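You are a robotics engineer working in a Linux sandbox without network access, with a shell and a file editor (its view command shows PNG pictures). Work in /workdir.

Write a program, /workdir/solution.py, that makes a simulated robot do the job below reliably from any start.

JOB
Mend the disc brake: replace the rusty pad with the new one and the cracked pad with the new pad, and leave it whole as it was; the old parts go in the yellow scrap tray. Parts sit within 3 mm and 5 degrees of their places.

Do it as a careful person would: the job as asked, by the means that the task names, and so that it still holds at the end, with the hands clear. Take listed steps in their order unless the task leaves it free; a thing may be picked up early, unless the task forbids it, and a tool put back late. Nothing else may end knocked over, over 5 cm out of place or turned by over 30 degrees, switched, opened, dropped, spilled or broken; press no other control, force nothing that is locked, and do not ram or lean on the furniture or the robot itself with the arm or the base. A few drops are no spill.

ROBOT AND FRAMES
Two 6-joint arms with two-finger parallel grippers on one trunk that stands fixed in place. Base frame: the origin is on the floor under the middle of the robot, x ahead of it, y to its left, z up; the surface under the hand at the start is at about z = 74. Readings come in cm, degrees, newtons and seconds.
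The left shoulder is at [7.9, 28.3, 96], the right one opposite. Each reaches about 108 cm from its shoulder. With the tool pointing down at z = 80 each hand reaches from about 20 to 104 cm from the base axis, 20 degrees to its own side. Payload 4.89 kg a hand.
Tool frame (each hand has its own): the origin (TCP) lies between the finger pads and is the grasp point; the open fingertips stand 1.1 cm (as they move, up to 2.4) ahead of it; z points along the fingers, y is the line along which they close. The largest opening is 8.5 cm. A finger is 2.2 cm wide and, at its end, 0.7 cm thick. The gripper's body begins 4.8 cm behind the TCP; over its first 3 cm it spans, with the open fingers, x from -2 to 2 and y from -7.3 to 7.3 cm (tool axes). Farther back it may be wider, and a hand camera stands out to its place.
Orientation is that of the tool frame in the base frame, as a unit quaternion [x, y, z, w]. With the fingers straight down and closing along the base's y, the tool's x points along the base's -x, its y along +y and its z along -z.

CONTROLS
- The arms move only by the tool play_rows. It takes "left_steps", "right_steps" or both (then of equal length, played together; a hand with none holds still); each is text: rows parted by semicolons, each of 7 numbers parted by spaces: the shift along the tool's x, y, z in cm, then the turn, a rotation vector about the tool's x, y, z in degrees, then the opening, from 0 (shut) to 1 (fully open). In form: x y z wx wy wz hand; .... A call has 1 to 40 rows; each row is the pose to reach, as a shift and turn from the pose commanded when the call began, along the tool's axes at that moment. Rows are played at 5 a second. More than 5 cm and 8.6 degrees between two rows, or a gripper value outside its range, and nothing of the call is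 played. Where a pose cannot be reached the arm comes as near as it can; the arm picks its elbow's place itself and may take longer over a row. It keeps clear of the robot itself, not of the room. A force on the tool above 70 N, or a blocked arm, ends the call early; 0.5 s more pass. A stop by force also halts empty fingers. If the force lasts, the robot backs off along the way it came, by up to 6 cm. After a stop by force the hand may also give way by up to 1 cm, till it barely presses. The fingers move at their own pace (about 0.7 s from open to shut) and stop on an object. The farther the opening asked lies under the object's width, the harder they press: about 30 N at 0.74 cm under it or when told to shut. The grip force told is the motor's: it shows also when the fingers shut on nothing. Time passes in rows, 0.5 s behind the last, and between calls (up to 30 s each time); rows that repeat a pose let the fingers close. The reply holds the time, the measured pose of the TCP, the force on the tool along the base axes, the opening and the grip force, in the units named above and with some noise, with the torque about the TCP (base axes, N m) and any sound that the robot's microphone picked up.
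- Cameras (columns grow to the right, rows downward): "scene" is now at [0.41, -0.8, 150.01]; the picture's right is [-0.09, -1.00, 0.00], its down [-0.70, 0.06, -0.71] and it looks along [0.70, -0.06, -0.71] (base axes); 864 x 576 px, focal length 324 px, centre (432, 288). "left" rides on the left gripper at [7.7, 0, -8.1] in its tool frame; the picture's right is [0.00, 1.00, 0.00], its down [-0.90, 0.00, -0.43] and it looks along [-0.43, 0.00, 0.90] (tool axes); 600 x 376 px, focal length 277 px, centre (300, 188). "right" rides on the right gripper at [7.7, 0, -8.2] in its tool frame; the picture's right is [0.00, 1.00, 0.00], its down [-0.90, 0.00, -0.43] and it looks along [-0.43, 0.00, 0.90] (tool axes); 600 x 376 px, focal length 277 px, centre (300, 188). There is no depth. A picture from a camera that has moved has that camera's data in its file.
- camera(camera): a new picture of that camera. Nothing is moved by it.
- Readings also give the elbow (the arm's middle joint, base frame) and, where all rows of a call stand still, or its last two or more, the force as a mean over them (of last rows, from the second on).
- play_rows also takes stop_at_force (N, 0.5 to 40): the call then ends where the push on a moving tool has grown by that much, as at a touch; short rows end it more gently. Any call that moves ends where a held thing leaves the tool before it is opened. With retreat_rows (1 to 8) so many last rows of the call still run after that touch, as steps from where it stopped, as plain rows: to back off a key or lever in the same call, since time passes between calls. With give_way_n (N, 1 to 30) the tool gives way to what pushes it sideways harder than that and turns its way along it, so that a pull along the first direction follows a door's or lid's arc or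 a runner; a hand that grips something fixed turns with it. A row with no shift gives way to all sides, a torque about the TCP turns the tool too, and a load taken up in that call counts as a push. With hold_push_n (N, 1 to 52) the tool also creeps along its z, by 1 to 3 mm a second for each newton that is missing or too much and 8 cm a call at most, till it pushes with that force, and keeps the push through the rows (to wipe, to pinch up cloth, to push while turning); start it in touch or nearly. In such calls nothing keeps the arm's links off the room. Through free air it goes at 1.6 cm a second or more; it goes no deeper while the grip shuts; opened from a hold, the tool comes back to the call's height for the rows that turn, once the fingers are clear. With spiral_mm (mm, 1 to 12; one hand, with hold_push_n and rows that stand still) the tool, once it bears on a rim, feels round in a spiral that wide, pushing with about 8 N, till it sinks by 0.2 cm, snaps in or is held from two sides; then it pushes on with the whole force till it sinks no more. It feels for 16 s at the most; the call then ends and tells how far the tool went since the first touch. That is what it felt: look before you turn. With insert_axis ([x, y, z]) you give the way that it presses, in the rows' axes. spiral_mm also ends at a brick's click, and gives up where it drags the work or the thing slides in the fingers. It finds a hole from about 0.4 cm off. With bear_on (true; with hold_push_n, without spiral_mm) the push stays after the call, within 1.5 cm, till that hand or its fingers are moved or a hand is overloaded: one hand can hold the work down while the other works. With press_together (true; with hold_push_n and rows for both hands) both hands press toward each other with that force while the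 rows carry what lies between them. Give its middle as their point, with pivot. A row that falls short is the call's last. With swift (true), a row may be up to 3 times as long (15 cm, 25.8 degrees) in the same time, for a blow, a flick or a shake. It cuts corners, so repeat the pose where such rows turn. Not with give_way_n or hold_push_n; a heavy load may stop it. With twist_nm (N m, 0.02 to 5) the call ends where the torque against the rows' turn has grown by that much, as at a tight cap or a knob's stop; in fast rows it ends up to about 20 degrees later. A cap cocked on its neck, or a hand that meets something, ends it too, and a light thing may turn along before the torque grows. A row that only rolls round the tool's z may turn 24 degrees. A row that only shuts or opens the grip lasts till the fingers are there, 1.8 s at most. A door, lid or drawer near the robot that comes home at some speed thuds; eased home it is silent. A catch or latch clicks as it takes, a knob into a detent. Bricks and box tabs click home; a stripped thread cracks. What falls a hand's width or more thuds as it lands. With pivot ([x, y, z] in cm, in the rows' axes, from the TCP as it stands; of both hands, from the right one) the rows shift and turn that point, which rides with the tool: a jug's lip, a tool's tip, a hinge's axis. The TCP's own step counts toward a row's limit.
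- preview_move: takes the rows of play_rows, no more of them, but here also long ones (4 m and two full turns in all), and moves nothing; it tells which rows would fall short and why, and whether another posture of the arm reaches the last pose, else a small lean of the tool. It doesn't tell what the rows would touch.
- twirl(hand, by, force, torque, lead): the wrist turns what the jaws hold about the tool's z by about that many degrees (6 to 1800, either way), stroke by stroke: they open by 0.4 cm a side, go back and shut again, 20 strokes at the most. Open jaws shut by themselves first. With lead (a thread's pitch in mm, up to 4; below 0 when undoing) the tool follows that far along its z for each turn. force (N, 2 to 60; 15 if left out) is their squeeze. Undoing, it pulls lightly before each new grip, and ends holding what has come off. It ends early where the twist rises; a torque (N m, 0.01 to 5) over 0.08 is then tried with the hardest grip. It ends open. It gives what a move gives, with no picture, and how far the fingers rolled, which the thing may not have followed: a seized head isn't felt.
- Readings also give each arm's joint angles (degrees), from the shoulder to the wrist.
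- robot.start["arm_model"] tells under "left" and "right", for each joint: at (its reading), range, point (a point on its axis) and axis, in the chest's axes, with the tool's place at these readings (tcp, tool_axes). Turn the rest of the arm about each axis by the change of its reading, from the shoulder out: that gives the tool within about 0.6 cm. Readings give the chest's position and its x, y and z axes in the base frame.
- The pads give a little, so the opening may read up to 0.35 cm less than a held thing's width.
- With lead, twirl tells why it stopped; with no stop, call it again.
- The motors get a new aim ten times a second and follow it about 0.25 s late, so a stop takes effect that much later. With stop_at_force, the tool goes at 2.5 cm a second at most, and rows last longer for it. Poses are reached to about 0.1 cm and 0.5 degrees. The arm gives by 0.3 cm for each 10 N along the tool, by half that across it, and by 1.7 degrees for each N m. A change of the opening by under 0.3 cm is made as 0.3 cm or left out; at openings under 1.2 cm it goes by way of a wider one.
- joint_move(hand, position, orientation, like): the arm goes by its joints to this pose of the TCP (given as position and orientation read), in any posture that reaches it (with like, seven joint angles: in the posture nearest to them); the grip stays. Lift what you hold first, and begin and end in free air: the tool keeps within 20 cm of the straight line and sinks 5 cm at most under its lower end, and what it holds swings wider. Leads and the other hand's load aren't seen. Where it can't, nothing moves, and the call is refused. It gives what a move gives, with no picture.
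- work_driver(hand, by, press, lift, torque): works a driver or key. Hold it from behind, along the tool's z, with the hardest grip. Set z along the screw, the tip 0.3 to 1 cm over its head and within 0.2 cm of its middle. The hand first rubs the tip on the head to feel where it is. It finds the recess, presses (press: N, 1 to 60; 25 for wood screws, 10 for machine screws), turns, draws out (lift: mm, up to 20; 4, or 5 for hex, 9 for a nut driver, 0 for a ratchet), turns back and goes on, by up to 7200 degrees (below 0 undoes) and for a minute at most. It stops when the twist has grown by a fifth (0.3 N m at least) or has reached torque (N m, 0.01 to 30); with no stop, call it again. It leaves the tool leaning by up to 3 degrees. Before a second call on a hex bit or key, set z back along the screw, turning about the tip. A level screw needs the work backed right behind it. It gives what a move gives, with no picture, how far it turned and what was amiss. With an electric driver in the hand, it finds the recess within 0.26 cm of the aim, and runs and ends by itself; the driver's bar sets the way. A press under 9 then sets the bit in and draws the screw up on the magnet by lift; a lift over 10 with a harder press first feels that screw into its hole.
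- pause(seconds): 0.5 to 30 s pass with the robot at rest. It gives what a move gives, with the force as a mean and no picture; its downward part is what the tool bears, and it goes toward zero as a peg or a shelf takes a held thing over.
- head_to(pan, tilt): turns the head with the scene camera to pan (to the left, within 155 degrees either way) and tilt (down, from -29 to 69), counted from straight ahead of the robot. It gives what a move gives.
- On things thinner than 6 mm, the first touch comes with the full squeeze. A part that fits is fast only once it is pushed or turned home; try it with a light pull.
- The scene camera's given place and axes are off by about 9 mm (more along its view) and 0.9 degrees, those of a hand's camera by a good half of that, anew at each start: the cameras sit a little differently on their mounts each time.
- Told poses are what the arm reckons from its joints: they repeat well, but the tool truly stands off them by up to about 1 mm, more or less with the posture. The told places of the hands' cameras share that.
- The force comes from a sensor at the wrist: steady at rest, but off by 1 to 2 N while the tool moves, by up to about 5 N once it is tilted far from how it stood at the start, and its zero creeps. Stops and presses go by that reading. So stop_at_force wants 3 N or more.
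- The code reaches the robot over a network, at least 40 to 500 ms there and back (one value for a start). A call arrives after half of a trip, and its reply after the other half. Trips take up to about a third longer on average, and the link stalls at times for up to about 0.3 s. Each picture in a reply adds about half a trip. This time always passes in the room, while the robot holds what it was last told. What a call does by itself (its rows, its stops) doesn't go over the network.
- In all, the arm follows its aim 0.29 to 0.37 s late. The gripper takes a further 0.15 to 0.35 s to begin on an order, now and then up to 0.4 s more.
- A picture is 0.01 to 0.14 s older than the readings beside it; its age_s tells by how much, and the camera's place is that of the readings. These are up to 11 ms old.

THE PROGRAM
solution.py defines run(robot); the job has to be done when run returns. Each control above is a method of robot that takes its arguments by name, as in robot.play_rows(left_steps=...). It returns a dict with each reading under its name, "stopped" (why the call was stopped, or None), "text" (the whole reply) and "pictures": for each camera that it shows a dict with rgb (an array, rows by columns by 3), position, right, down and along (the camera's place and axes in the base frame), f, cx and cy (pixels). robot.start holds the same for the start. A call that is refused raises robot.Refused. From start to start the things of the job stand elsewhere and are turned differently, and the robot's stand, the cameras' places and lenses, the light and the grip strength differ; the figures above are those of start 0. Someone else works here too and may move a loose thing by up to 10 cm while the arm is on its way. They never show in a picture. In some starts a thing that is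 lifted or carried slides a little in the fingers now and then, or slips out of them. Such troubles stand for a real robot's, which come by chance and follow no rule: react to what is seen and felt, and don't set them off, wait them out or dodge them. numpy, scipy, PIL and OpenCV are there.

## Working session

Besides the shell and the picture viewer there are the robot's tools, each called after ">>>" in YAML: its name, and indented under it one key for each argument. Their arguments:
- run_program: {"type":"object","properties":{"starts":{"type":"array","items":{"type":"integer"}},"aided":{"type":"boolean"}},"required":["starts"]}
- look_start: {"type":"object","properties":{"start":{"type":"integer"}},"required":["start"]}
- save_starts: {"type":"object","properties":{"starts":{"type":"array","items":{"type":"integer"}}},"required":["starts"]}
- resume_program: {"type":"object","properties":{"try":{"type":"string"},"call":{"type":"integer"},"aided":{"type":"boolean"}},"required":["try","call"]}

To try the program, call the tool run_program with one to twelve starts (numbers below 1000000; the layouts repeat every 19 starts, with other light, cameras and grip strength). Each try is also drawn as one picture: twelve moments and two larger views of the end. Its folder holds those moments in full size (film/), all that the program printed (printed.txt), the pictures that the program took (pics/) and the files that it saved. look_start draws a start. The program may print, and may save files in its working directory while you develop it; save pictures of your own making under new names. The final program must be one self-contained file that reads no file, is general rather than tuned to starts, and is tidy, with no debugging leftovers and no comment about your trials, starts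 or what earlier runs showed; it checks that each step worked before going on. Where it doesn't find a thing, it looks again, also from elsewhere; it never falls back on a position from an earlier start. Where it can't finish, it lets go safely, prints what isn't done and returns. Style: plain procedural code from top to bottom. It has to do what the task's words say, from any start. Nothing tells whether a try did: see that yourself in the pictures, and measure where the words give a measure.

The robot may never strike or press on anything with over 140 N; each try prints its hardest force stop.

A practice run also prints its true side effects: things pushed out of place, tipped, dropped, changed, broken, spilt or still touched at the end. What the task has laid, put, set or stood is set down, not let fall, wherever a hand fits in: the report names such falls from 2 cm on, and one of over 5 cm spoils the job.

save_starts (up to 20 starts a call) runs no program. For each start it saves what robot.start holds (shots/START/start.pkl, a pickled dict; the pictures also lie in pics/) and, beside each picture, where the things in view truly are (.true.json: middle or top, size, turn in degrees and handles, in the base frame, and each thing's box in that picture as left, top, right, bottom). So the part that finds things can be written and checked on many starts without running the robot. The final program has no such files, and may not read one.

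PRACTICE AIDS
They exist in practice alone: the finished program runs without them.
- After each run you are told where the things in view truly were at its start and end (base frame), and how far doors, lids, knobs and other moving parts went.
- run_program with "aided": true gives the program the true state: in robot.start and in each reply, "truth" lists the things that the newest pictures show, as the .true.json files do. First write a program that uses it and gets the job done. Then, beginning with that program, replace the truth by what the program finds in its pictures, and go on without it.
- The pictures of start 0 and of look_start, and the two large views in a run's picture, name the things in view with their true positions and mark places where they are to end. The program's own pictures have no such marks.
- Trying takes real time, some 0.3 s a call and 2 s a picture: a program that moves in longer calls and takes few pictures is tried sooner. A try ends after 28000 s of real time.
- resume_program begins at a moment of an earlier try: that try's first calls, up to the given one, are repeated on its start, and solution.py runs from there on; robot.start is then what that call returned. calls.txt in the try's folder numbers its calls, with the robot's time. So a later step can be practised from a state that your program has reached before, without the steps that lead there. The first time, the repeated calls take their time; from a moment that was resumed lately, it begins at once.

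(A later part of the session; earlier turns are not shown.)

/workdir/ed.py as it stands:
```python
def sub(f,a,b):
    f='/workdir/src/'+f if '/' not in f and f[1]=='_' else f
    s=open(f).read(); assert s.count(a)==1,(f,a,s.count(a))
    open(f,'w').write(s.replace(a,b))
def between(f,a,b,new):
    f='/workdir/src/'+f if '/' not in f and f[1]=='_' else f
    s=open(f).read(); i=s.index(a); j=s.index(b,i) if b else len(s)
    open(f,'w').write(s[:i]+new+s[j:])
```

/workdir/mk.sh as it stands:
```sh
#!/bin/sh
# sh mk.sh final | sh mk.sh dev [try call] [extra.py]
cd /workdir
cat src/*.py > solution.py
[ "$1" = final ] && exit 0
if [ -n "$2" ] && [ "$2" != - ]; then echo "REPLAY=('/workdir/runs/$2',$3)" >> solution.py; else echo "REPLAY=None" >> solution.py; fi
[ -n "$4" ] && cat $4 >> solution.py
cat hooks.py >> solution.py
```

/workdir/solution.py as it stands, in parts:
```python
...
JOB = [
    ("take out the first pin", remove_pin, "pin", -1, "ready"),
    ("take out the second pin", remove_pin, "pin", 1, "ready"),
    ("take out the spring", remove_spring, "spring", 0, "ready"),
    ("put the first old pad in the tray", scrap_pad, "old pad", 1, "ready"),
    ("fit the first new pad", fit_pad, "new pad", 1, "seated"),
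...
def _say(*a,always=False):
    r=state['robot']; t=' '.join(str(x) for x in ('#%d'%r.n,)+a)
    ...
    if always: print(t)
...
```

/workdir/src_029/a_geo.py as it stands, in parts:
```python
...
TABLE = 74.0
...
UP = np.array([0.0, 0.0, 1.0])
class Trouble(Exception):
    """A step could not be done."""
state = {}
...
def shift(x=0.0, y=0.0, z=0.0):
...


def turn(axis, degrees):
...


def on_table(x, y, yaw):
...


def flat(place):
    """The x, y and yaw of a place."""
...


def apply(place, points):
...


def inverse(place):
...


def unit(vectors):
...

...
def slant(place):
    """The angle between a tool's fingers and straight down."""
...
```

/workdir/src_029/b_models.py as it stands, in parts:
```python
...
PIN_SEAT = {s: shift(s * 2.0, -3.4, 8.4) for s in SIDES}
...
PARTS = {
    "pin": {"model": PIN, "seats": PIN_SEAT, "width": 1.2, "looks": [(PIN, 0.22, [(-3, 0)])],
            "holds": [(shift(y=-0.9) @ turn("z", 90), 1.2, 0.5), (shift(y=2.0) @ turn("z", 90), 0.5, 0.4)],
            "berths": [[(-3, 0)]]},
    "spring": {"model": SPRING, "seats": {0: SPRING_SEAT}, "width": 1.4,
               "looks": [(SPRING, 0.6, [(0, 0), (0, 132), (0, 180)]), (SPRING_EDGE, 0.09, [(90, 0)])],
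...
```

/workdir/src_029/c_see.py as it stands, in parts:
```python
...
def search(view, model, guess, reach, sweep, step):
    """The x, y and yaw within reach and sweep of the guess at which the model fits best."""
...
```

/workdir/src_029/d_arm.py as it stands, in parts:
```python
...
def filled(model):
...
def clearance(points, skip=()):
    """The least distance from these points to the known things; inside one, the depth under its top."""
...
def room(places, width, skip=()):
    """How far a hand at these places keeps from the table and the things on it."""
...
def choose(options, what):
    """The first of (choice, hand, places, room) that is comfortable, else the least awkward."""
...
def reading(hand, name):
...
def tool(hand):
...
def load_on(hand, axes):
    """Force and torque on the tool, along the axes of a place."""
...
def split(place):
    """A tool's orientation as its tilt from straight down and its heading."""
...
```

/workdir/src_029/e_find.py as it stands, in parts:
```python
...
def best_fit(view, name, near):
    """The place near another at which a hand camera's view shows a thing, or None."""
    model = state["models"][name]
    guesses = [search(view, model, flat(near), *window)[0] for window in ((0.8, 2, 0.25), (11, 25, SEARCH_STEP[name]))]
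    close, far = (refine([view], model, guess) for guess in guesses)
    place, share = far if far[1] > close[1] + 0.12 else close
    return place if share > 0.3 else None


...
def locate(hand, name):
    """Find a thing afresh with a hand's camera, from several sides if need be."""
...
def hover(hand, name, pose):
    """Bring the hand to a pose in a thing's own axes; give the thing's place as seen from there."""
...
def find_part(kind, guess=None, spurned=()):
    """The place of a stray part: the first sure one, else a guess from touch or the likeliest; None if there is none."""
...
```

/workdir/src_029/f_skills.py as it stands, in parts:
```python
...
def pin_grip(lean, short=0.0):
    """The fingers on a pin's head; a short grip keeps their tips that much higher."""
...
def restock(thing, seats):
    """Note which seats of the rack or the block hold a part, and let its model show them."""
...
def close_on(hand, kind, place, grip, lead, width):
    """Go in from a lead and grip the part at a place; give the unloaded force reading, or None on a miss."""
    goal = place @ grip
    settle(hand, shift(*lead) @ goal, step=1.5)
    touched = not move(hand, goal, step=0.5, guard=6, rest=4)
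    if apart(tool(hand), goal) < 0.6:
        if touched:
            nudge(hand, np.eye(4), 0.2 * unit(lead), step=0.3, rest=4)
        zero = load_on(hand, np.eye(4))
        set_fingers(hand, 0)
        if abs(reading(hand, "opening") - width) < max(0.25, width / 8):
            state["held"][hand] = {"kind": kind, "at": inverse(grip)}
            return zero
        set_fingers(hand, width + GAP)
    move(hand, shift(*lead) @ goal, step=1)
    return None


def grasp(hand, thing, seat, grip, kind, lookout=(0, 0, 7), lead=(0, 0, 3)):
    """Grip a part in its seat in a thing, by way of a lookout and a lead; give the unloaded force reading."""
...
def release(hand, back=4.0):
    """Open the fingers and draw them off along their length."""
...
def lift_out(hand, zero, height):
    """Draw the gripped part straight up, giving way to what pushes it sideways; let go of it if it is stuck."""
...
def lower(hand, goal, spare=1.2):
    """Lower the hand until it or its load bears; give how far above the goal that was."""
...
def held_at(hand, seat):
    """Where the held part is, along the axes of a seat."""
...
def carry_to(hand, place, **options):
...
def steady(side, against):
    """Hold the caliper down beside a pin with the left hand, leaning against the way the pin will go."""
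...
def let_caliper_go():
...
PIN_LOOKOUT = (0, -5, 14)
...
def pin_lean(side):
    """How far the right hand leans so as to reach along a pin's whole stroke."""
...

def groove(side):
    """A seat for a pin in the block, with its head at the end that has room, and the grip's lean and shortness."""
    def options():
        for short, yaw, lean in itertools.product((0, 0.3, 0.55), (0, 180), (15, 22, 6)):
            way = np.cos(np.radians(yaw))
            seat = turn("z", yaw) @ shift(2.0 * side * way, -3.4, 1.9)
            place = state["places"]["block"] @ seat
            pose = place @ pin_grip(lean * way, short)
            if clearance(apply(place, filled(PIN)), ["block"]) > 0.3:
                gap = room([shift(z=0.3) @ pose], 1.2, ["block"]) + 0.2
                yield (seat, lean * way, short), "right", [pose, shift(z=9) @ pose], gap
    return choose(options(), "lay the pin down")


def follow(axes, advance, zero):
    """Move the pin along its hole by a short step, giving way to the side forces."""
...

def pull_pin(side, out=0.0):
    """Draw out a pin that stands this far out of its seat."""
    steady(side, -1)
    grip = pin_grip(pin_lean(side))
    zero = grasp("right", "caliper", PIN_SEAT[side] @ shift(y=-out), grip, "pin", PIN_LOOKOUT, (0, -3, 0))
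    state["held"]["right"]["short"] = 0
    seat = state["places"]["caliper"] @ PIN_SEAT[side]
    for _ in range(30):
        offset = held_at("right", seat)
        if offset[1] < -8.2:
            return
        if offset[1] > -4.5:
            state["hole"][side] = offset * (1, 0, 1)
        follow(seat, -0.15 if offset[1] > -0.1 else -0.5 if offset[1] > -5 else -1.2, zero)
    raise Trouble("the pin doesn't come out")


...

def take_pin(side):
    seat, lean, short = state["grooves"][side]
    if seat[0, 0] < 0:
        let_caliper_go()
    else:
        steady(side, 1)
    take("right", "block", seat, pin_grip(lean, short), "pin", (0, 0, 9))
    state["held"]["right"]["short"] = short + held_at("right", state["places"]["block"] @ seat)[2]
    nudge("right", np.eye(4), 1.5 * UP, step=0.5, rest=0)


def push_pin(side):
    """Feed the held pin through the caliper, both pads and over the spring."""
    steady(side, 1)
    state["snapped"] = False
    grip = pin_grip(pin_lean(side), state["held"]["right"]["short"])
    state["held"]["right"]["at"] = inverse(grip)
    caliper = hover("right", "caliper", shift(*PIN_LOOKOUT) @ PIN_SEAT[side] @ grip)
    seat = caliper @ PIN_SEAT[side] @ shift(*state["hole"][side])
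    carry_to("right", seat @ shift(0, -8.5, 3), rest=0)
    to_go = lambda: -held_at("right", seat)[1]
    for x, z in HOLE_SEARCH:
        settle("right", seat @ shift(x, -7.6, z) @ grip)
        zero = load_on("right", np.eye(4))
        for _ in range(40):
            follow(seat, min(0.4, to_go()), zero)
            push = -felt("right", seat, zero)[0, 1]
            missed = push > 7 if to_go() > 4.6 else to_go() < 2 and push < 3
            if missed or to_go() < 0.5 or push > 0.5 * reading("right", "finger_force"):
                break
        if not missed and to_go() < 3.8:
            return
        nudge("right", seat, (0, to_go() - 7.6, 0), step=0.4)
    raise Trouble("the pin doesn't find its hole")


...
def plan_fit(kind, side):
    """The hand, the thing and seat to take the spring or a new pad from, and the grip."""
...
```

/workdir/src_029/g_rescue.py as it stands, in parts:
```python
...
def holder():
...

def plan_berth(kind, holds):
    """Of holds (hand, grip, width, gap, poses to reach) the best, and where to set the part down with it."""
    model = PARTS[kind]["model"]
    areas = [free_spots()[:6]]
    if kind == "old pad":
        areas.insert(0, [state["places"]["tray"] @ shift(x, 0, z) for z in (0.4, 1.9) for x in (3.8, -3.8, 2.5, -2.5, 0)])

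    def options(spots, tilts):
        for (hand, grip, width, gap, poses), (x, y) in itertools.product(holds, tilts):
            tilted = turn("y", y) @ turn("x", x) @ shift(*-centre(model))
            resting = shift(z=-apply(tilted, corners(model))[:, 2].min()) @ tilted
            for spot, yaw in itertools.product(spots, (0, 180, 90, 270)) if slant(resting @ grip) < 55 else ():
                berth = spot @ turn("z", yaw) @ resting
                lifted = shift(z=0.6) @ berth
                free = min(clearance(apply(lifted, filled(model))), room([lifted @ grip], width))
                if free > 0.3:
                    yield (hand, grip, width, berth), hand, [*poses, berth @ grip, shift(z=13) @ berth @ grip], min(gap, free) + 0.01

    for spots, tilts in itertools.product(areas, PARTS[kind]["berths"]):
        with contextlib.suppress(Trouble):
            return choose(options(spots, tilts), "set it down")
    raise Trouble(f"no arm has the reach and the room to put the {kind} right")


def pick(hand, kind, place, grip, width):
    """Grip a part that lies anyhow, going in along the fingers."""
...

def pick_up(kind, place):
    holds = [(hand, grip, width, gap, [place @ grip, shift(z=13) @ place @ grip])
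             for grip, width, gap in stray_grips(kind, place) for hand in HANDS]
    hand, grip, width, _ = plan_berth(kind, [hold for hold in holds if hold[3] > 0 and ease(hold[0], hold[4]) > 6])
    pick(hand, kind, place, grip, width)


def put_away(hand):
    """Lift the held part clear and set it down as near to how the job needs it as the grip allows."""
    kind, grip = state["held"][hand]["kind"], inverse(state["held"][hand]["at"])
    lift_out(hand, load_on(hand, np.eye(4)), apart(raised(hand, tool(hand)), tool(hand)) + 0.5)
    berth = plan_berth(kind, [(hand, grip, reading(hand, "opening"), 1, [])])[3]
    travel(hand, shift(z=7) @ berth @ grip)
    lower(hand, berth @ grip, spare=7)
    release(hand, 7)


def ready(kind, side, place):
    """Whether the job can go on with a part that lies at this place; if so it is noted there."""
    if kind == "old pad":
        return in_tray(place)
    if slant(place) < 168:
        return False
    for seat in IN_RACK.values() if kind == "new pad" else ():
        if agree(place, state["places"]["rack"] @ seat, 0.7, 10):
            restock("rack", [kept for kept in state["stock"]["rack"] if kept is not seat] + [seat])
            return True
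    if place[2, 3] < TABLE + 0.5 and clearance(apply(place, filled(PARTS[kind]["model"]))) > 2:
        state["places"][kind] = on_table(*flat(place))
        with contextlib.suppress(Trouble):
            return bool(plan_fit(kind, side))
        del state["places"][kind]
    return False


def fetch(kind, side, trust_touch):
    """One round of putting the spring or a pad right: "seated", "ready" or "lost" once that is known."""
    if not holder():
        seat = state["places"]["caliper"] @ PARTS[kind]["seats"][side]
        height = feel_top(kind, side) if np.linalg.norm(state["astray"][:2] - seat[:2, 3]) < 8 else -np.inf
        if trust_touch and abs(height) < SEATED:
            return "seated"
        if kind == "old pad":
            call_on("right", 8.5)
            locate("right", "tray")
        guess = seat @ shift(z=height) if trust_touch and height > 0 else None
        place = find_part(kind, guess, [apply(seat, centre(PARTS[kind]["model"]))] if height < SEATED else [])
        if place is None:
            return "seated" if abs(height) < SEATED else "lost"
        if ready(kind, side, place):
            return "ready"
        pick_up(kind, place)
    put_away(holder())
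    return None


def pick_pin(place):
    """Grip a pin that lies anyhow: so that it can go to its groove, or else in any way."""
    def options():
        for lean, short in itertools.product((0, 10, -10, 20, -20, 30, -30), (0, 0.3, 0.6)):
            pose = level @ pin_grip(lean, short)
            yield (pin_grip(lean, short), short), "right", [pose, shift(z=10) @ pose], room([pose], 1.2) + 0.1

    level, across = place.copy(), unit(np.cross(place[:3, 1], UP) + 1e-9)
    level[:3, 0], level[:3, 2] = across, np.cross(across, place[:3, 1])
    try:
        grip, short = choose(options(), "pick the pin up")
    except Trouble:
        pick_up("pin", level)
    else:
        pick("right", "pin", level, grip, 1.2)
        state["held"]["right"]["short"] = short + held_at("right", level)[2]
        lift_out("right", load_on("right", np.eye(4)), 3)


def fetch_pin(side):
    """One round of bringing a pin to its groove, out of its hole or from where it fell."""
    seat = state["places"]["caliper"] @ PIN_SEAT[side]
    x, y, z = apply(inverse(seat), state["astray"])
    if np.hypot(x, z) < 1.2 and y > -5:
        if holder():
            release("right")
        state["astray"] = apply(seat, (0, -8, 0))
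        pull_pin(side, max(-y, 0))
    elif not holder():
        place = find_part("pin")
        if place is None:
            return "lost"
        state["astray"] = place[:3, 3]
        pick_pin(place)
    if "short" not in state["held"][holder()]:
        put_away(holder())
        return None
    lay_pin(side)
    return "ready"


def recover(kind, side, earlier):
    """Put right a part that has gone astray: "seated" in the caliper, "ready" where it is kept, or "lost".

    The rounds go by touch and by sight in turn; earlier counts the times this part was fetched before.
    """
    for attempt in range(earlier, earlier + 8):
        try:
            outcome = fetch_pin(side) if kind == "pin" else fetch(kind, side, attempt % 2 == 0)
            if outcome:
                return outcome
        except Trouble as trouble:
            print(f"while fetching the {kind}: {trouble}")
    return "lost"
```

```bash
cd /workdir; cat ed.py; cat > p1.py <<'EOF'
from ed import *
F='src/f_skills.py'; G='src/g_rescue.py'; E='src/e_find.py'
sub(E,"close[1] + 0.12","close[1] + 0.03")
sub(F,'''            state["held"][hand] = {"kind": kind, "at": inverse(grip)}
''','''            left_over = (inverse(tool(hand)) @ goal)[:3, 3] * (1, 0, 1)
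            state["held"][hand] = {"kind": kind, "at": shift(*left_over) @ inverse(grip)}
''')
sub(F,'''def groove(side):''','''def roll_pin(lean):
    """Count the held pin as turned about its own axis so that the hand leans by this much; give that grip."""
    grip = inverse(state["held"]["right"]["at"])
    grip = turn("y", np.degrees(np.arctan2(grip[0, 2], -grip[2, 2])) - lean) @ grip
    state["held"]["right"]["at"] = inverse(grip)
    return grip


def groove(side):''')
between(F,'def pull_pin(side, out=0.0):','def take_pin(side):','''def gauge_pin(wall):
    """Touch the caliper's wall with the held pin's tip, to learn how far the pin has crept in the fingers."""
    carry_to("right", wall @ shift(y=-1.6), step=0.5, rest=3)
    if not carry_to("right", wall @ shift(y=0.6), step=0.12, guard=3, rest=0):
        state["held"]["right"]["at"] = state["held"]["right"]["at"] @ shift(y=-held_at("right", wall)[1])
    carry_to("right", wall @ shift(y=-1.5), step=0.5, rest=0)


def pull_pin(side, out=0.0):
    """Draw out a pin that stands this far out of its seat."""
    steady(side, -1)
    grip = pin_grip(pin_lean(side))
    zero = grasp("right", "caliper", PIN_SEAT[side] @ shift(y=-out), grip, "pin", PIN_LOOKOUT, (0, -3, 0))
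    seat = state["places"]["caliper"] @ PIN_SEAT[side]
    for _ in range(30):
        offset = held_at("right", seat)
        if offset[1] < -8.3:
            gauge_pin(seat @ shift(*state["hole"][side]) @ shift(side, -6.9))
            return
        if offset[1] > -4.5:
            state["hole"][side] = offset * (1, 0, 1)
        follow(seat, -0.15 if offset[1] > -0.1 else -0.5 if offset[1] > -5 else -1.2, zero)
    raise Trouble("the pin doesn't come out")


def lay_pin(side):
    seat, lean, short = state["grooves"][side] = groove(side)
    if seat[0, 0] < 0:
        let_caliper_go()
    grip = roll_pin(lean)
    height = lower("right", hover("right", "block", shift(z=9) @ seat @ grip) @ seat @ grip, spare=1.6)
    release("right")
    if not -0.3 < height < 0.45 + short:
        raise Trouble("the pin misses its groove")
    restock("block", state["stock"]["block"] + [seat])


''')
sub(F,'''    state["held"]["right"]["short"] = short + held_at("right", state["places"]["block"] @ seat)[2]
''','')
sub(F,'''    grip = pin_grip(pin_lean(side), state["held"]["right"]["short"])
    state["held"]["right"]["at"] = inverse(grip)
''','''    grip = roll_pin(pin_lean(side))
''')
sub(G,'''def plan_berth(kind, holds):''','''def can_fit(kind, side, place):
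    """Whether the spring or a new pad that stands at a place can be brought to the caliper from there."""
    state["places"][kind] = place
    try:
        return clearance(apply(place, filled(PARTS[kind]["model"])), [kind]) > 2 and bool(plan_fit(kind, side))
    except Trouble:
        return False
    finally:
        del state["places"][kind]


def plan_berth(kind, side, holds):''')
sub(G,'''            for spot, yaw in itertools.product(spots, (0, 180, 90, 270)) if slant(resting @ grip) < 55 else ():
                berth = spot @ turn("z", yaw) @ resting
''','''            for spot in spots if slant(resting @ grip) < 55 else ():
                berth = spot @ resting
''')
sub(G,'''    for spots, tilts in itertools.product(areas, PARTS[kind]["berths"]):
        with''','''    for area, tilts in itertools.product(areas, PARTS[kind]["berths"]):
        spots = [spot @ turn("z", yaw) for spot in area for yaw in (0, 180, 90, 270)]
        if tilts == [(0, 0)]:
            spots = [spot for spot in spots if can_fit(kind, side, spot)]
        with''')
sub(G,'def pick_up(kind, place):','def pick_up(kind, side, place):')
sub(G,'plan_berth(kind, [hold for','plan_berth(kind, side, [hold for')
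sub(G,'def put_away(hand):','def put_away(hand, side):')
sub(G,'plan_berth(kind, [(hand','plan_berth(kind, side, [(hand')
between(G,'''    if place[2, 3] < TABLE + 0.5 and clearance''','def fetch(kind','''    if place[2, 3] > TABLE + 0.5 or not can_fit(kind, side, on_table(*flat(place))):
        return False
    state["places"][kind] = on_table(*flat(place))
    return True


''')
sub(G,'''        pick_up(kind, place)
    put_away(holder())''','''        pick_up(kind, side, place)
    put_away(holder(), side)''')
between(G,'def pick_pin(place):','def recover(','''def pick_pin(side, place):
    """Grip a pin that lies anyhow: so that it can go to its groove, or else in any way."""
    def options():
        for lean, short in itertools.product((0, 10, -10, 20, -20, 30, -30), (0, 0.3, 0.6)):
            pose = level @ pin_grip(lean, short)
            yield pin_grip(lean, short), "right", [pose, shift(z=10) @ pose], room([pose], 1.2) + 0.1

    level, across = place.copy(), unit(np.cross(place[:3, 1], UP) + 1e-9)
    level[:3, 0], level[:3, 2] = across, np.cross(across, place[:3, 1])
    try:
        grip = choose(options(), "pick the pin up")
    except Trouble:
        pick_up("pin", side, level)
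    else:
        pick("right", "pin", level, grip, 1.2)


def held_for_groove():
    """Whether the right hand has the pin by its head, at the angle that the job needs."""
    held = state["held"]["right"]
    return held and reading("right", "opening") > 0.9 and held["at"][:3, 1] @ pin_grip(0)[1, :3] > 0.999


def fetch_pin(side):
    """One round of bringing a pin to its groove, out of its hole or from where it fell."""
    seat = state["places"]["caliper"] @ PIN_SEAT[side]
    x, y, z = apply(inverse(seat), state["astray"])
    if np.hypot(x, z) < 0.8 and y > -5:
        if holder():
            release("right")
        state["astray"] = apply(seat, (0, -8, 0))
        pull_pin(side, max(-y, 0))
    elif not holder():
        place = find_part("pin")
        if place is None:
            return "lost"
        state["astray"] = place[:3, 3]
        pick_pin(side, place)
    if not held_for_groove():
        put_away(holder(), side)
        return None
    lift_out("right", load_on("right", np.eye(4)), 3)
    let_caliper_go()
    for name in ("tray", "block"):
        locate("right", name)
    lay_pin(side)
    return "ready"


''')
sub(G,'np.hypot(x, z) < 0.8 and','np.hypot(x, z) < 1.2 and')
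EOF
python p1.py; grep -n '"short"' src/*; grep -n "plan_berth\|pick_up\|put_away\|pick_pin" t*.py hooks.py x4.py | head -20
```

```text
def sub(f,a,b):
    f='/workdir/src/'+f if '/' not in f and f[1]=='_' else f
    s=open(f).read(); assert s.count(a)==1,(f,a,s.count(a))
    open(f,'w').write(s.replace(a,b))
def between(f,a,b,new):
    f='/workdir/src/'+f if '/' not in f and f[1]=='_' else f
    s=open(f).read(); i=s.index(a); j=s.index(b,i) if b else len(s)
    open(f,'w').write(s[:i]+new+s[j:])
t18.py:10:_pu=pick_up
t18.py:12:dev.pick_up=pu
t18.py:23:        try: pick_pin(p) if kind=='pin' else pick_up(kind,p)
t18.py:28:        b=plan_berth(kind,[(got['hand'],got['grip'],got['width'],1,[])])[3]
t21.py:16:            try: pick_up(kind,p)
t21.py:19:            p=plan_berth(kind,[(got['hand'],got['grip'],got['width'],1,[])])[3]
hooks.py:83:    _wrap('plan_berth',lambda r,kind,*a:'%s w%.1f slant%.0f at %s sl%.0f'%(r[0],r[2],slant(r[3]@r[1]),r[3][:3,3],180-slant(r[3])))
hooks.py:92:STEPS_TRACED='survey calibrate_hand locate steady pull_pin lay_pin take_pin push_pin press_pin carry_out recover fetch fetch_pin find_part pick_up pick_pin put_away withdraw'.split()
```

```bash
cd /workdir; cat > x5.py <<'EOF'

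# dev only: pins only, with slides
def EXTRA():
    G=globals(); del JOB[2:8]
    gr=G['grasp']; rg=np.random.default_rng()
    def gr2(hand,thing,seat,grip,kind,*a):
        if kind=='pin' and thing=='caliper' and rg.random()<.4:
            d=rg.uniform(.35,.75); seat=seat@shift(y=-d); _say('SIMSLIDE %.2f'%d,always=True)
        return gr(hand,thing,seat,grip,kind,*a)
    G['grasp']=gr2
    ga=G['gauge_pin']
    def ga2(w):
        a=state['held']['right']['at']; ga(w); _say('GAUGE',(inverse(a)@state['held']['right']['at'])[:3,3],always=True)
    G['gauge_pin']=ga2
    del JOB[2:]
EOF
sh mk.sh dev - - x5.py; python -c "import ast;ast.parse(open('solution.py').read())"; ls runs | tail -3
```

```text
029_start85
029_start91
029_start99
```

>>> run_program:
  starts: [99,137,156,84,22,30]
  aided: true

```text
start 99: the program ran to its end; ended at 342 s after 140 calls; force stops 0; side effects: none; picture: runs/030_start99/film.png
truly, at the start (base frame, cm): red brake caliper middle [82.6, 3.1, 78.6], turned 96.0 degrees; new pad middle [81.5, 25.4, 78.9], turned 90.0 degrees; new pad middle [81.5, 19.6, 78.9], turned -90.0 degrees; pad spring middle [82.6, 3.1, 83.4], turned -84.0 degrees; pad pin middle [80.6, 2.1, 82.4], turned -84.0 degrees; pad pin middle [84.6, 2.5, 82.4], turned -84.0 degrees; cracked pad middle [82.7, 1.7, 81.1], turned -84.0 degrees; yellow scrap tray top [70.6, -19.9, 74.4], turned -90.0 degrees; yellow scrap tray middle [70.6, -19.9, 75.5], turned -90.0 degrees; dowel pin middle [69.0, -47.0, 75.9], turned -90.0 degrees; relief plunger middle [74.0, -47.0, 75.6], turned -90.0 degrees
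truly, at the end (base frame, cm): red brake caliper middle [82.6, 3.1, 78.6], turned 57.0 degrees; new pad middle [81.5, 25.4, 78.9], turned 90.0 degrees; new pad middle [81.5, 19.6, 78.9], turned -90.0 degrees; pad spring middle [82.6, 3.1, 83.4], turned -84.0 degrees; pad pin middle [69.0, -7.5, 75.9], turned 0.0 degrees; pad pin middle [73.0, -7.5, 75.9], turned 0.0 degrees; rusty pad middle [82.5, 4.4, 81.1], turned 96.0 degrees; cracked pad middle [82.8, 1.7, 81.1], turned -84.0 degrees; yellow scrap tray top [70.6, -19.9, 74.4], turned -90.0 degrees; dowel pin middle [69.0, -47.0, 75.9], turned -90.0 degrees; idler spindle middle [69.0, -55.5, 76.2], turned -90.0 degrees; drive gear middle [74.0, -55.5, 78.2], turned -90.0 degrees; relief plunger middle [74.0, -47.0, 75.6], turned -90.0 degrees
#77 GAUGE [-0.    0.12  0.  ]
#126 GAUGE [-0.    0.07  0.  ]
the brake is mended
#140 end t=342 real 327

start 137: the program ran to its end; ended at 360 s after 137 calls; force stops 0; side effects: none; picture: runs/030_start137/film.png
truly, at the start (base frame, cm): red brake caliper middle [82.6, 3.1, 78.6], turned 96.0 degrees; new pad middle [81.5, 25.4, 78.9], turned 90.0 degrees; new pad middle [81.5, 19.6, 78.9], turned -90.0 degrees; pad spring middle [82.6, 3.1, 83.4], turned -84.0 degrees; pad pin middle [80.6, 2.1, 82.4], turned -84.0 degrees; pad pin middle [84.6, 2.5, 82.4], turned -84.0 degrees; rusty pad middle [82.4, 4.5, 81.1], turned 96.0 degrees; cracked pad middle [82.7, 1.7, 81.1], turned -84.0 degrees; yellow scrap tray top [70.6, -19.9, 74.4], turned -90.0 degrees; yellow scrap tray middle [70.6, -19.9, 75.5], turned -90.0 degrees
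truly, at the end (base frame, cm): red brake caliper middle [82.6, 3.0, 78.6], turned 52.0 degrees; new pad middle [81.5, 25.4, 78.9], turned 90.0 degrees; new pad middle [81.5, 19.6, 78.9], turned -90.0 degrees; pad spring middle [82.6, 3.0, 83.4], turned -84.0 degrees; pad pin middle [69.0, -7.7, 75.9], turned 0.0 degrees; pad pin middle [73.0, -7.6, 75.9], turned -1.0 degrees; rusty pad middle [82.5, 4.4, 81.1], turned 96.0 degrees; cracked pad middle [82.8, 1.7, 81.1], turned -84.0 degrees; yellow scrap tray top [70.6, -19.9, 74.4], turned -90.0 degrees; dowel pin middle [69.0, -47.0, 75.9], turned -90.0 degrees; idler spindle middle [69.0, -55.5, 76.2], turned -90.0 degrees; drive gear middle [74.0, -55.5, 78.2], turned -90.0 degrees; relief plunger middle [74.0, -47.0, 75.6], turned -90.0 degrees
#51 SIMSLIDE 0.52
#73 GAUGE [ 0.   0.6 -0. ]
#123 GAUGE [ 0.    0.89 -0.  ]
the brake is mended
#137 end t=360 real 341

start 156: the program ran to its end; ended at 337 s after 134 calls; force stops 0; side effects: none; picture: runs/030_start156/film.png
truly, at the start (base frame, cm): red brake caliper middle [82.6, 3.1, 78.6], turned 96.0 degrees; new pad middle [81.5, 25.4, 78.9], turned 90.0 degrees; new pad middle [81.5, 19.6, 78.9], turned -90.0 degrees; pad spring middle [82.6, 3.1, 83.4], turned -84.0 degrees; pad pin middle [80.6, 2.1, 82.4], turned -84.0 degrees; pad pin middle [84.6, 2.5, 82.4], turned -84.0 degrees; rusty pad middle [82.4, 4.5, 81.1], turned 96.0 degrees; cracked pad middle [82.7, 1.7, 81.1], turned -84.0 degrees; yellow scrap tray top [70.6, -19.9, 74.4], turned -90.0 degrees; dowel pin middle [69.0, -47.0, 75.9], turned -90.0 degrees; relief plunger middle [74.0, -47.0, 75.6], turned -90.0 degrees; yellow scrap tray middle [70.6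, -19.9, 75.5], turned -90.0 degrees; dowel pin middle [69.0, -51.0, 75.9], turned -90.0 degrees; relief spring middle [74.0, -51.0, 75.8], turned -90.0 degrees; drive gear middle [74.0, -55.5, 78.2], turned -90.0 degrees; idler spindle middle [69.0, -55.5, 76.2], turned -90.0 degrees
truly, at the end (base frame, cm): red brake caliper middle [82.6, 3.1, 78.6], turned 57.0 degrees; new pad middle [81.5, 25.4, 78.9], turned 90.0 degrees; new pad middle [81.5, 19.6, 78.9], turned -90.0 degrees; pad spring middle [82.6, 3.1, 83.4], turned -84.0 degrees; pad pin middle [69.0, -7.7, 75.9], turned 0.0 degrees; pad pin middle [73.0, -7.6, 75.9], turned -1.0 degrees; rusty pad middle [82.5, 4.4, 81.1], turned 96.0 degrees; cracked pad middle [82.7, 1.7, 81.1], turned -84.0 degrees; yellow scrap tray top [70.6, -19.9, 74.4], turned -90.0 degrees; dowel pin middle [69.0, -47.0, 75.9], turned -90.0 degrees; dowel pin middle [69.0, -51.0, 75.9], turned -90.0 degrees; idler spindle middle [69.0, -55.5, 76.2], turned -90.0 degrees; drive gear middle [74.0, -55.5, 78.2], turned -90.0 degrees; relief plunger middle [74.0, -47.0, 75.6], turned -90.0 degrees; relief spring middle [74.0, -51.0, 75.8], turned -90.0 degrees
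#77 GAUGE [ 0.    0.06 -0.  ]
#99 SIMSLIDE 0.36
#120 GAUGE [-0.    0.35  0.  ]
the brake is mended
#134 end t=336 real 314

start 84: the program ran to its end; ended at 328 s after 132 calls; force stops 0; side effects: none; picture: runs/030_start84/film.png
truly, at the start (base frame, cm): red brake caliper middle [83.5, -9.7, 78.6], turned 53.0 degrees; new pad middle [81.5, 15.4, 78.9], turned 90.0 degrees; new pad middle [81.5, 9.6, 78.9], turned -90.0 degrees; pad spring middle [83.5, -9.7, 83.4], turned -127.0 degrees; pad pin middle [81.4, -9.1, 82.4], turned -127.0 degrees; pad pin middle [84.6, -11.5, 82.4], turned -127.0 degrees; rusty pad middle [84.3, -8.6, 81.1], turned 53.0 degrees; cracked pad middle [82.7, -10.8, 81.1], turned -127.0 degrees; yellow scrap tray top [85.2, -35.4, 74.4], turned -99.0 degrees; dowel pin middle [69.0, -57.0, 75.9], turned -90.0 degrees; relief plunger middle [74.0, -57.0, 75.6], turned -90.0 degrees; yellow scrap tray middle [85.2, -35.4, 75.5], turned -99.0 degrees; dowel pin middle [69.0, -61.0, 75.9], turned -90.0 degrees; relief spring middle [74.0, -61.0, 75.8], turned -90.0 degrees; idler spindle middle [69.0, -65.5, 76.2], turned -90.0 degrees; drive gear middle [74.0, -65.5, 78.2], turned -90.0 degrees
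truly, at the end (base frame, cm): red brake caliper middle [83.6, -9.7, 78.6], turned -108.0 degrees; new pad middle [81.5, 15.4, 78.9], turned 90.0 degrees; new pad middle [81.5, 9.6, 78.9], turned -90.0 degrees; pad spring middle [83.6, -9.7, 83.4], turned -127.0 degrees; pad pin middle [69.0, -19.2, 75.9], turned -180.0 degrees; pad pin middle [73.0, -19.1, 75.9], turned -180.0 degrees; rusty pad middle [84.4, -8.6, 81.1], turned 53.0 degrees; cracked pad middle [82.8, -10.8, 81.1], turned -127.0 degrees; yellow scrap tray top [85.2, -35.4, 74.4], turned -99.0 degrees; dowel pin middle [69.0, -57.0, 75.9], turned -90.0 degrees; dowel pin middle [69.0, -61.0, 75.9], turned -90.0 degrees; relief plunger middle [74.0, -57.0, 75.6], turned -90.0 degrees; idler spindle middle [69.0, -65.5, 76.2], turned -90.0 degrees; relief spring middle [74.0, -61.0, 75.8], turned -90.0 degrees; drive gear middle [74.0, -65.5, 78.2], turned -90.0 degrees
#76 GAUGE [-0.   -0.01 -0.  ]
#119 GAUGE [-0.    0.01  0.  ]
the brake is mended
#132 end t=328 real 329

start 22: the program ran to its end; ended at 349 s after 127 calls; force stops 0; side effects: none; picture: runs/030_start22/film.png
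truly, at the start (base frame, cm): red brake caliper middle [77.1, -4.9, 78.6], turned 94.0 degrees; new pad middle [81.5, 15.4, 78.9], turned 90.0 degrees; new pad middle [81.5, 9.6, 78.9], turned -90.0 degrees; pad spring middle [77.1, -4.9, 83.4], turned -86.0 degrees; pad pin middle [75.2, -5.8, 82.4], turned -86.0 degrees; pad pin middle [79.2, -5.5, 82.4], turned -86.0 degrees; rusty pad middle [77.0, -3.5, 81.1], turned 94.0 degrees; cracked pad middle [77.2, -6.3, 81.1], turned -86.0 degrees; yellow scrap tray top [75.4, -35.5, 74.4], turned -84.0 degrees; yellow scrap tray middle [75.4, -35.5, 75.5], turned -84.0 degrees
truly, at the end (base frame, cm): red brake caliper middle [77.2, -4.9, 78.6], turned -85.0 degrees; new pad middle [81.5, 15.4, 78.9], turned 90.0 degrees; new pad middle [81.5, 9.6, 78.9], turned -90.0 degrees; pad spring middle [77.2, -4.9, 83.4], turned -86.0 degrees; pad pin middle [68.9, -19.2, 75.9], turned 0.0 degrees; pad pin middle [73.0, -19.2, 75.9], turned -180.0 degrees; rusty pad middle [77.1, -3.5, 81.1], turned 94.0 degrees; cracked pad middle [77.3, -6.3, 81.1], turned -86.0 degrees; yellow scrap tray top [75.4, -35.5, 74.4], turned -84.0 degrees; dowel pin middle [69.0, -57.0, 75.9], turned -90.0 degrees; dowel pin middle [69.0, -61.0, 75.9], turned -90.0 degrees; idler spindle middle [69.0, -65.5, 76.2], turned -90.0 degrees; relief spring middle [74.0, -61.0, 75.8], turned -90.0 degrees; yellow scrap tray middle [75.4, -35.5, 75.5], turned -84.0 degrees; drive gear middle [74.0, -65.5, 78.2], turned -90.0 degrees
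#76 GAUGE [ 0.    0.03 -0.  ]
#94 SIMSLIDE 0.64
#114 GAUGE [ 0.    0.63 -0.  ]
the brake is mended
#127 end t=349 real 348

start 30: the program ran to its end; ended at 333 s after 131 calls; force stops 0; side effects: none; picture: runs/030_start30/film.png
truly, at the start (base frame, cm): red brake caliper middle [85.0, 5.3, 78.6], turned 105.0 degrees; new pad middle [81.5, 25.4, 78.9], turned 90.0 degrees; new pad middle [81.5, 19.6, 78.9], turned -90.0 degrees; pad spring middle [85.0, 5.3, 83.4], turned -75.0 degrees; pad pin middle [83.3, 4.0, 82.4], turned -75.0 degrees; pad pin middle [87.2, 5.1, 82.4], turned -75.0 degrees; rusty pad middle [84.7, 6.7, 81.1], turned 105.0 degrees; cracked pad middle [85.4, 4.0, 81.1], turned -75.0 degrees; yellow scrap tray top [82.2, -22.4, 74.4], turned -80.0 degrees; dowel pin middle [69.0, -47.0, 75.9], turned -90.0 degrees; yellow scrap tray middle [82.2, -22.4, 75.5], turned -80.0 degrees; relief plunger middle [74.0, -47.0, 75.6], turned -90.0 degrees; dowel pin middle [69.0, -51.0, 75.9], turned -90.0 degrees
truly, at the end (base frame, cm): red brake caliper middle [85.1, 5.3, 78.6], turned -72.0 degrees; new pad middle [81.5, 25.4, 78.9], turned 90.0 degrees; new pad middle [81.5, 19.6, 78.9], turned -90.0 degrees; pad spring middle [85.1, 5.3, 83.4], turned -75.0 degrees; pad pin middle [68.9, -9.2, 75.9], turned 0.0 degrees; pad pin middle [73.0, -9.3, 75.9], turned -1.0 degrees; rusty pad middle [84.8, 6.7, 81.1], turned 105.0 degrees; cracked pad middle [85.5, 4.0, 81.1], turned -75.0 degrees; yellow scrap tray top [82.2, -22.4, 74.4], turned -80.0 degrees; dowel pin middle [69.0, -47.0, 75.9], turned -90.0 degrees; dowel pin middle [69.0, -51.0, 75.9], turned -90.0 degrees; idler spindle middle [69.0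, -55.5, 76.2], turned -90.0 degrees; drive gear middle [74.0, -55.5, 78.2], turned -90.0 degrees; relief plunger middle [74.0, -47.0, 75.6], turned -90.0 degrees; relief spring middle [74.0, -51.0, 75.8], turned -90.0 degrees
#51 SIMSLIDE 0.41
#73 GAUGE [-0.    0.47 -0.  ]
#118 GAUGE [ 0.    0.09 -0.  ]
the brake is mended
#131 end t=333 real 337
```

```bash
cd /workdir; grep -n "GAUGE\|inhand\|lower\|SIMSLIDE\|TROUBLE" runs/030_start137/trace.txt; sed -n '/#9[5-9] /,/#124/p' runs/030_start137/trace.txt | cut -c1-150 | head -50; for s in 99 156 84 22 30; do grep -h "inhand\|lower" runs/030_start$s/trace.txt | cut -c1-90; done
```

```text
62:#51 SIMSLIDE 0.52
83:#73 GAUGE [ 0.   0.6 -0. ]
85:#81   inhand pad pin [ 0.03  0.08 -0.04] 1.0 89
90:#83   lower -0.04
124:#123 GAUGE [ 0.    0.89 -0.  ]
126:#131   inhand pad pin [-0.05  0.09  0.05] 1.0 90
131:#133   lower 0.53
#97   refine [82.69  3.05  5.63] 0.84
#97   refine [82.69  3.05  5.63] 0.83
#97   sight right caliper True | red brake caliper [82.6, 3.1, 78.6] -119.0 90
#100     move r [ 1.51 -5.66  9.83] o2.56 F[ 1.2  0.  -3.3] T [ 0.25 -0.03  0.07] 
#101   close_on True right w1.2 slant36 o1.20 off [-0.01 -0.    0.03]
#101   grasp r [ 1.99 -3.39  8.41] o1.20 F[ 0.4 -0.1 -3.3] grip 37
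#102   follow r [ 1.95 -3.42  8.4 ] o1.20 F[ 2.   2.5 -2.8]
#103   follow r [ 1.96 -3.43  8.4 ] o1.20 F[ 0.6  4.8 -3.4]
#104   follow r [ 1.95 -3.43  8.4 ] o1.20 F[ 2.4  8.9 -3.3]
#105   follow r [ 1.96 -3.44  8.4 ] o1.20 F[ 1.2 11.3 -3.3]
#106   follow r [ 1.94 -3.44  8.4 ] o1.20 F[ 2.6 15.3 -3.4]
#107   follow r [ 1.9  -3.47  8.41] o1.20 F[ 3.2 17.2 -3.4]
#108   follow r [ 1.94 -3.66  8.42] o1.20 F[ 2.1 16.6 -3.4]
#109   follow r [ 1.93 -4.14  8.43] o1.20 F[ 1.8 17.6 -3.1]
#110   follow r [ 1.95 -4.63  8.44] o1.20 F[ 0.7 16.9 -2.9]
#111   follow r [ 1.97 -5.14  8.45] o1.16 F[ 1.4 18.  -2.9]
#112   follow r [ 1.98 -5.63  8.44] o1.16 F[ 1.5 18.1 -2.6]
#113   follow r [ 1.95 -6.15  8.49] o1.16 F[ 1.5 16.9 -3. ]
#114   follow r [ 1.94 -6.61  8.49] o1.16 F[ 1.4 17.6 -3.4]
#115   follow r [ 1.91 -7.12  8.45] o1.16 F[ 1.2 17.9 -2.9]
#116   follow r [ 2.04 -8.2   8.42] o1.16 F[ 0.1  5.9 -2.9]
#117   follow r [ 2.04 -8.89  8.43] o1.16 F[ 1.3  0.1 -3.2]
#118   follow r [  2.04 -10.13   8.49] o1.16 F[ 0.7  0.3 -2.6]
#119   follow r [  2.02 -11.26   8.48] o1.16 F[ 1.4 -0.7 -3.5]
#120   follow r [  2.07 -12.55   8.46] o1.16 F[ 1.2 -0.2 -3.5]
#122     move r [  2.89 -11.19   8.5 ] o1.16 F[ 1.8 -0.7 -3.5] T [0.28 0.04 0.14] STOP
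#123 GAUGE [ 0.    0.89 -0.  ]
#123 == lay_pin 1 t=314
#131   inhand pad pin [-0.05  0.09  0.05] 1.0 90
#131   refine [71.09 -8.43 -0.25] 0.83
#131   refine [71.09 -8.43 -0.25] 0.83
#131   sight right block True | 
#133     move r [-10.29  -7.05   2.43] o1.16 F[ 0.2 -0.5  0. ] T [0.04 0.02 0.02] STOP
#133   lower 0.53
#135 == withdraw t=352
#137 end t=360 real 341
#85   inhand pad pin [-0.11 -0.05 -0.11] 2.0 89
#87   lower 0.01
#134   inhand pad pin [-0.   -0.08  0.03] 0.0 90
#136   lower 0.55
#85   inhand pad pin [0.03 0.03 0.  ] 0.0 90
#87   lower -0.00
#128   inhand pad pin [-0.02 -0.01  0.01] 0.0 90
#130   lower 0.47
#80   inhand pad pin [ 0.01 -0.12  0.  ] 179.0 90
#82   lower -0.01
#123   inhand pad pin [-0.01 -0.07  0.06] -180.0 90
#125   lower 0.00
#80   inhand pad pin [-0.03  0.03  0.05] 174.0 90
#82   lower 0.11
#118   inhand pad pin [-0.02  0.04 -0.02] -175.0 90
#120   lower 0.04
#77   inhand pad pin [-0.05  0.23 -0.01] 150.0 91
#79   lower 0.04
#122   inhand pad pin [-0.04  0.26 -0.08] -101.0 90
#124   lower 0.05
```

```bash
cd /workdir; cat > t28.py <<'EOF'
import glob,re,numpy as np
rows={}
for f in sorted(glob.glob('runs/0[12-3]*/trace.txt')):
    st=f.split('start')[1].split('/')[0]; cur=None
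    for l in open(f):
        if '== pull_pin' in l: cur=[l.split()[3],[],None]; rows[(int(st),cur[0])]=cur
        elif '==' in l and 'steady' not in l and 'locate' not in l: cur=None
        elif cur and ' grasp ' in l: cur[2]=float(l.split()[-1])
        elif cur and ' follow ' in l:
            m=re.search(r'F\[(.*?)\]',l); cur[1].append(float(m.group(1).split()[1]))
out=sorted((max(v[1]),v[2],k) for k,v in rows.items() if v[1])
print(len(out)); print([(round(a),g,k[0]) for a,g,k in out[-24:]]); print(np.percentile([o[0] for o in out],[0,25,50,75,90,100])); print(np.percentile([o[1] for o in out if o[1]],[0,10,50,90,100]))
EOF
python t28.py
```

```text
Traceback (most recent call last):
  File "/workdir/t28.py", line 8, in <module>
    elif cur and ' grasp ' in l: cur[2]=float(l.split()[-1])
                                        ~~~~~^^^^^^^^^^^^^^^
ValueError: could not convert string to float: 'gripped'
```

```bash
cd /workdir; sed -i "s/elif cur and ' grasp ' in l:/elif cur and ' grasp r ' in l:/" t28.py; python t28.py
```

```text
121
[(17, 44.0, 84), (17, 37.0, 51), (17, 39.0, 13), (17, 37.0, 137), (17, 38.0, 16), (17, 29.0, 82), (17, 32.0, 2), (17, 43.0, 1), (17, 36.0, 87), (17, 37.0, 16), (18, 31.0, 99), (18, 32.0, 40), (18, 38.0, 53), (18, 35.0, 8), (18, 35.0, 39), (18, 39.0, 77), (18, 37.0, 137), (18, 43.0, 35), (19, 42.0, 83), (19, 30.0, 0), (19, 29.0, 80), (19, 37.0, 47), (19, 32.0, 44), (21, 31.0, 99)]
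[ 7.5 11.8 13.7 16.4 17.6 20.9]
[28. 30. 37. 43. 45.]
```

```bash
cd /workdir; cat > p2.py <<'EOF'
from ed import *
F='src/f_skills.py'; G='src/g_rescue.py'
sub(G,"pull_pin(side, max(-y, 0))","pull_pin(side, max(-y - 0.5, 0))")
sub(F,"wall @ shift(y=0.6), step=0.12","wall @ shift(y=1.0), step=0.12")
EOF
python p2.py; sed -i "s/^DROP=.*/DROP={'pin':.12,'spring':.6,'old pad':.15,'new pad':.35}/" x4.py; sh mk.sh dev - - x4.py; cp -r src src_031
```

```text
(no output)
```

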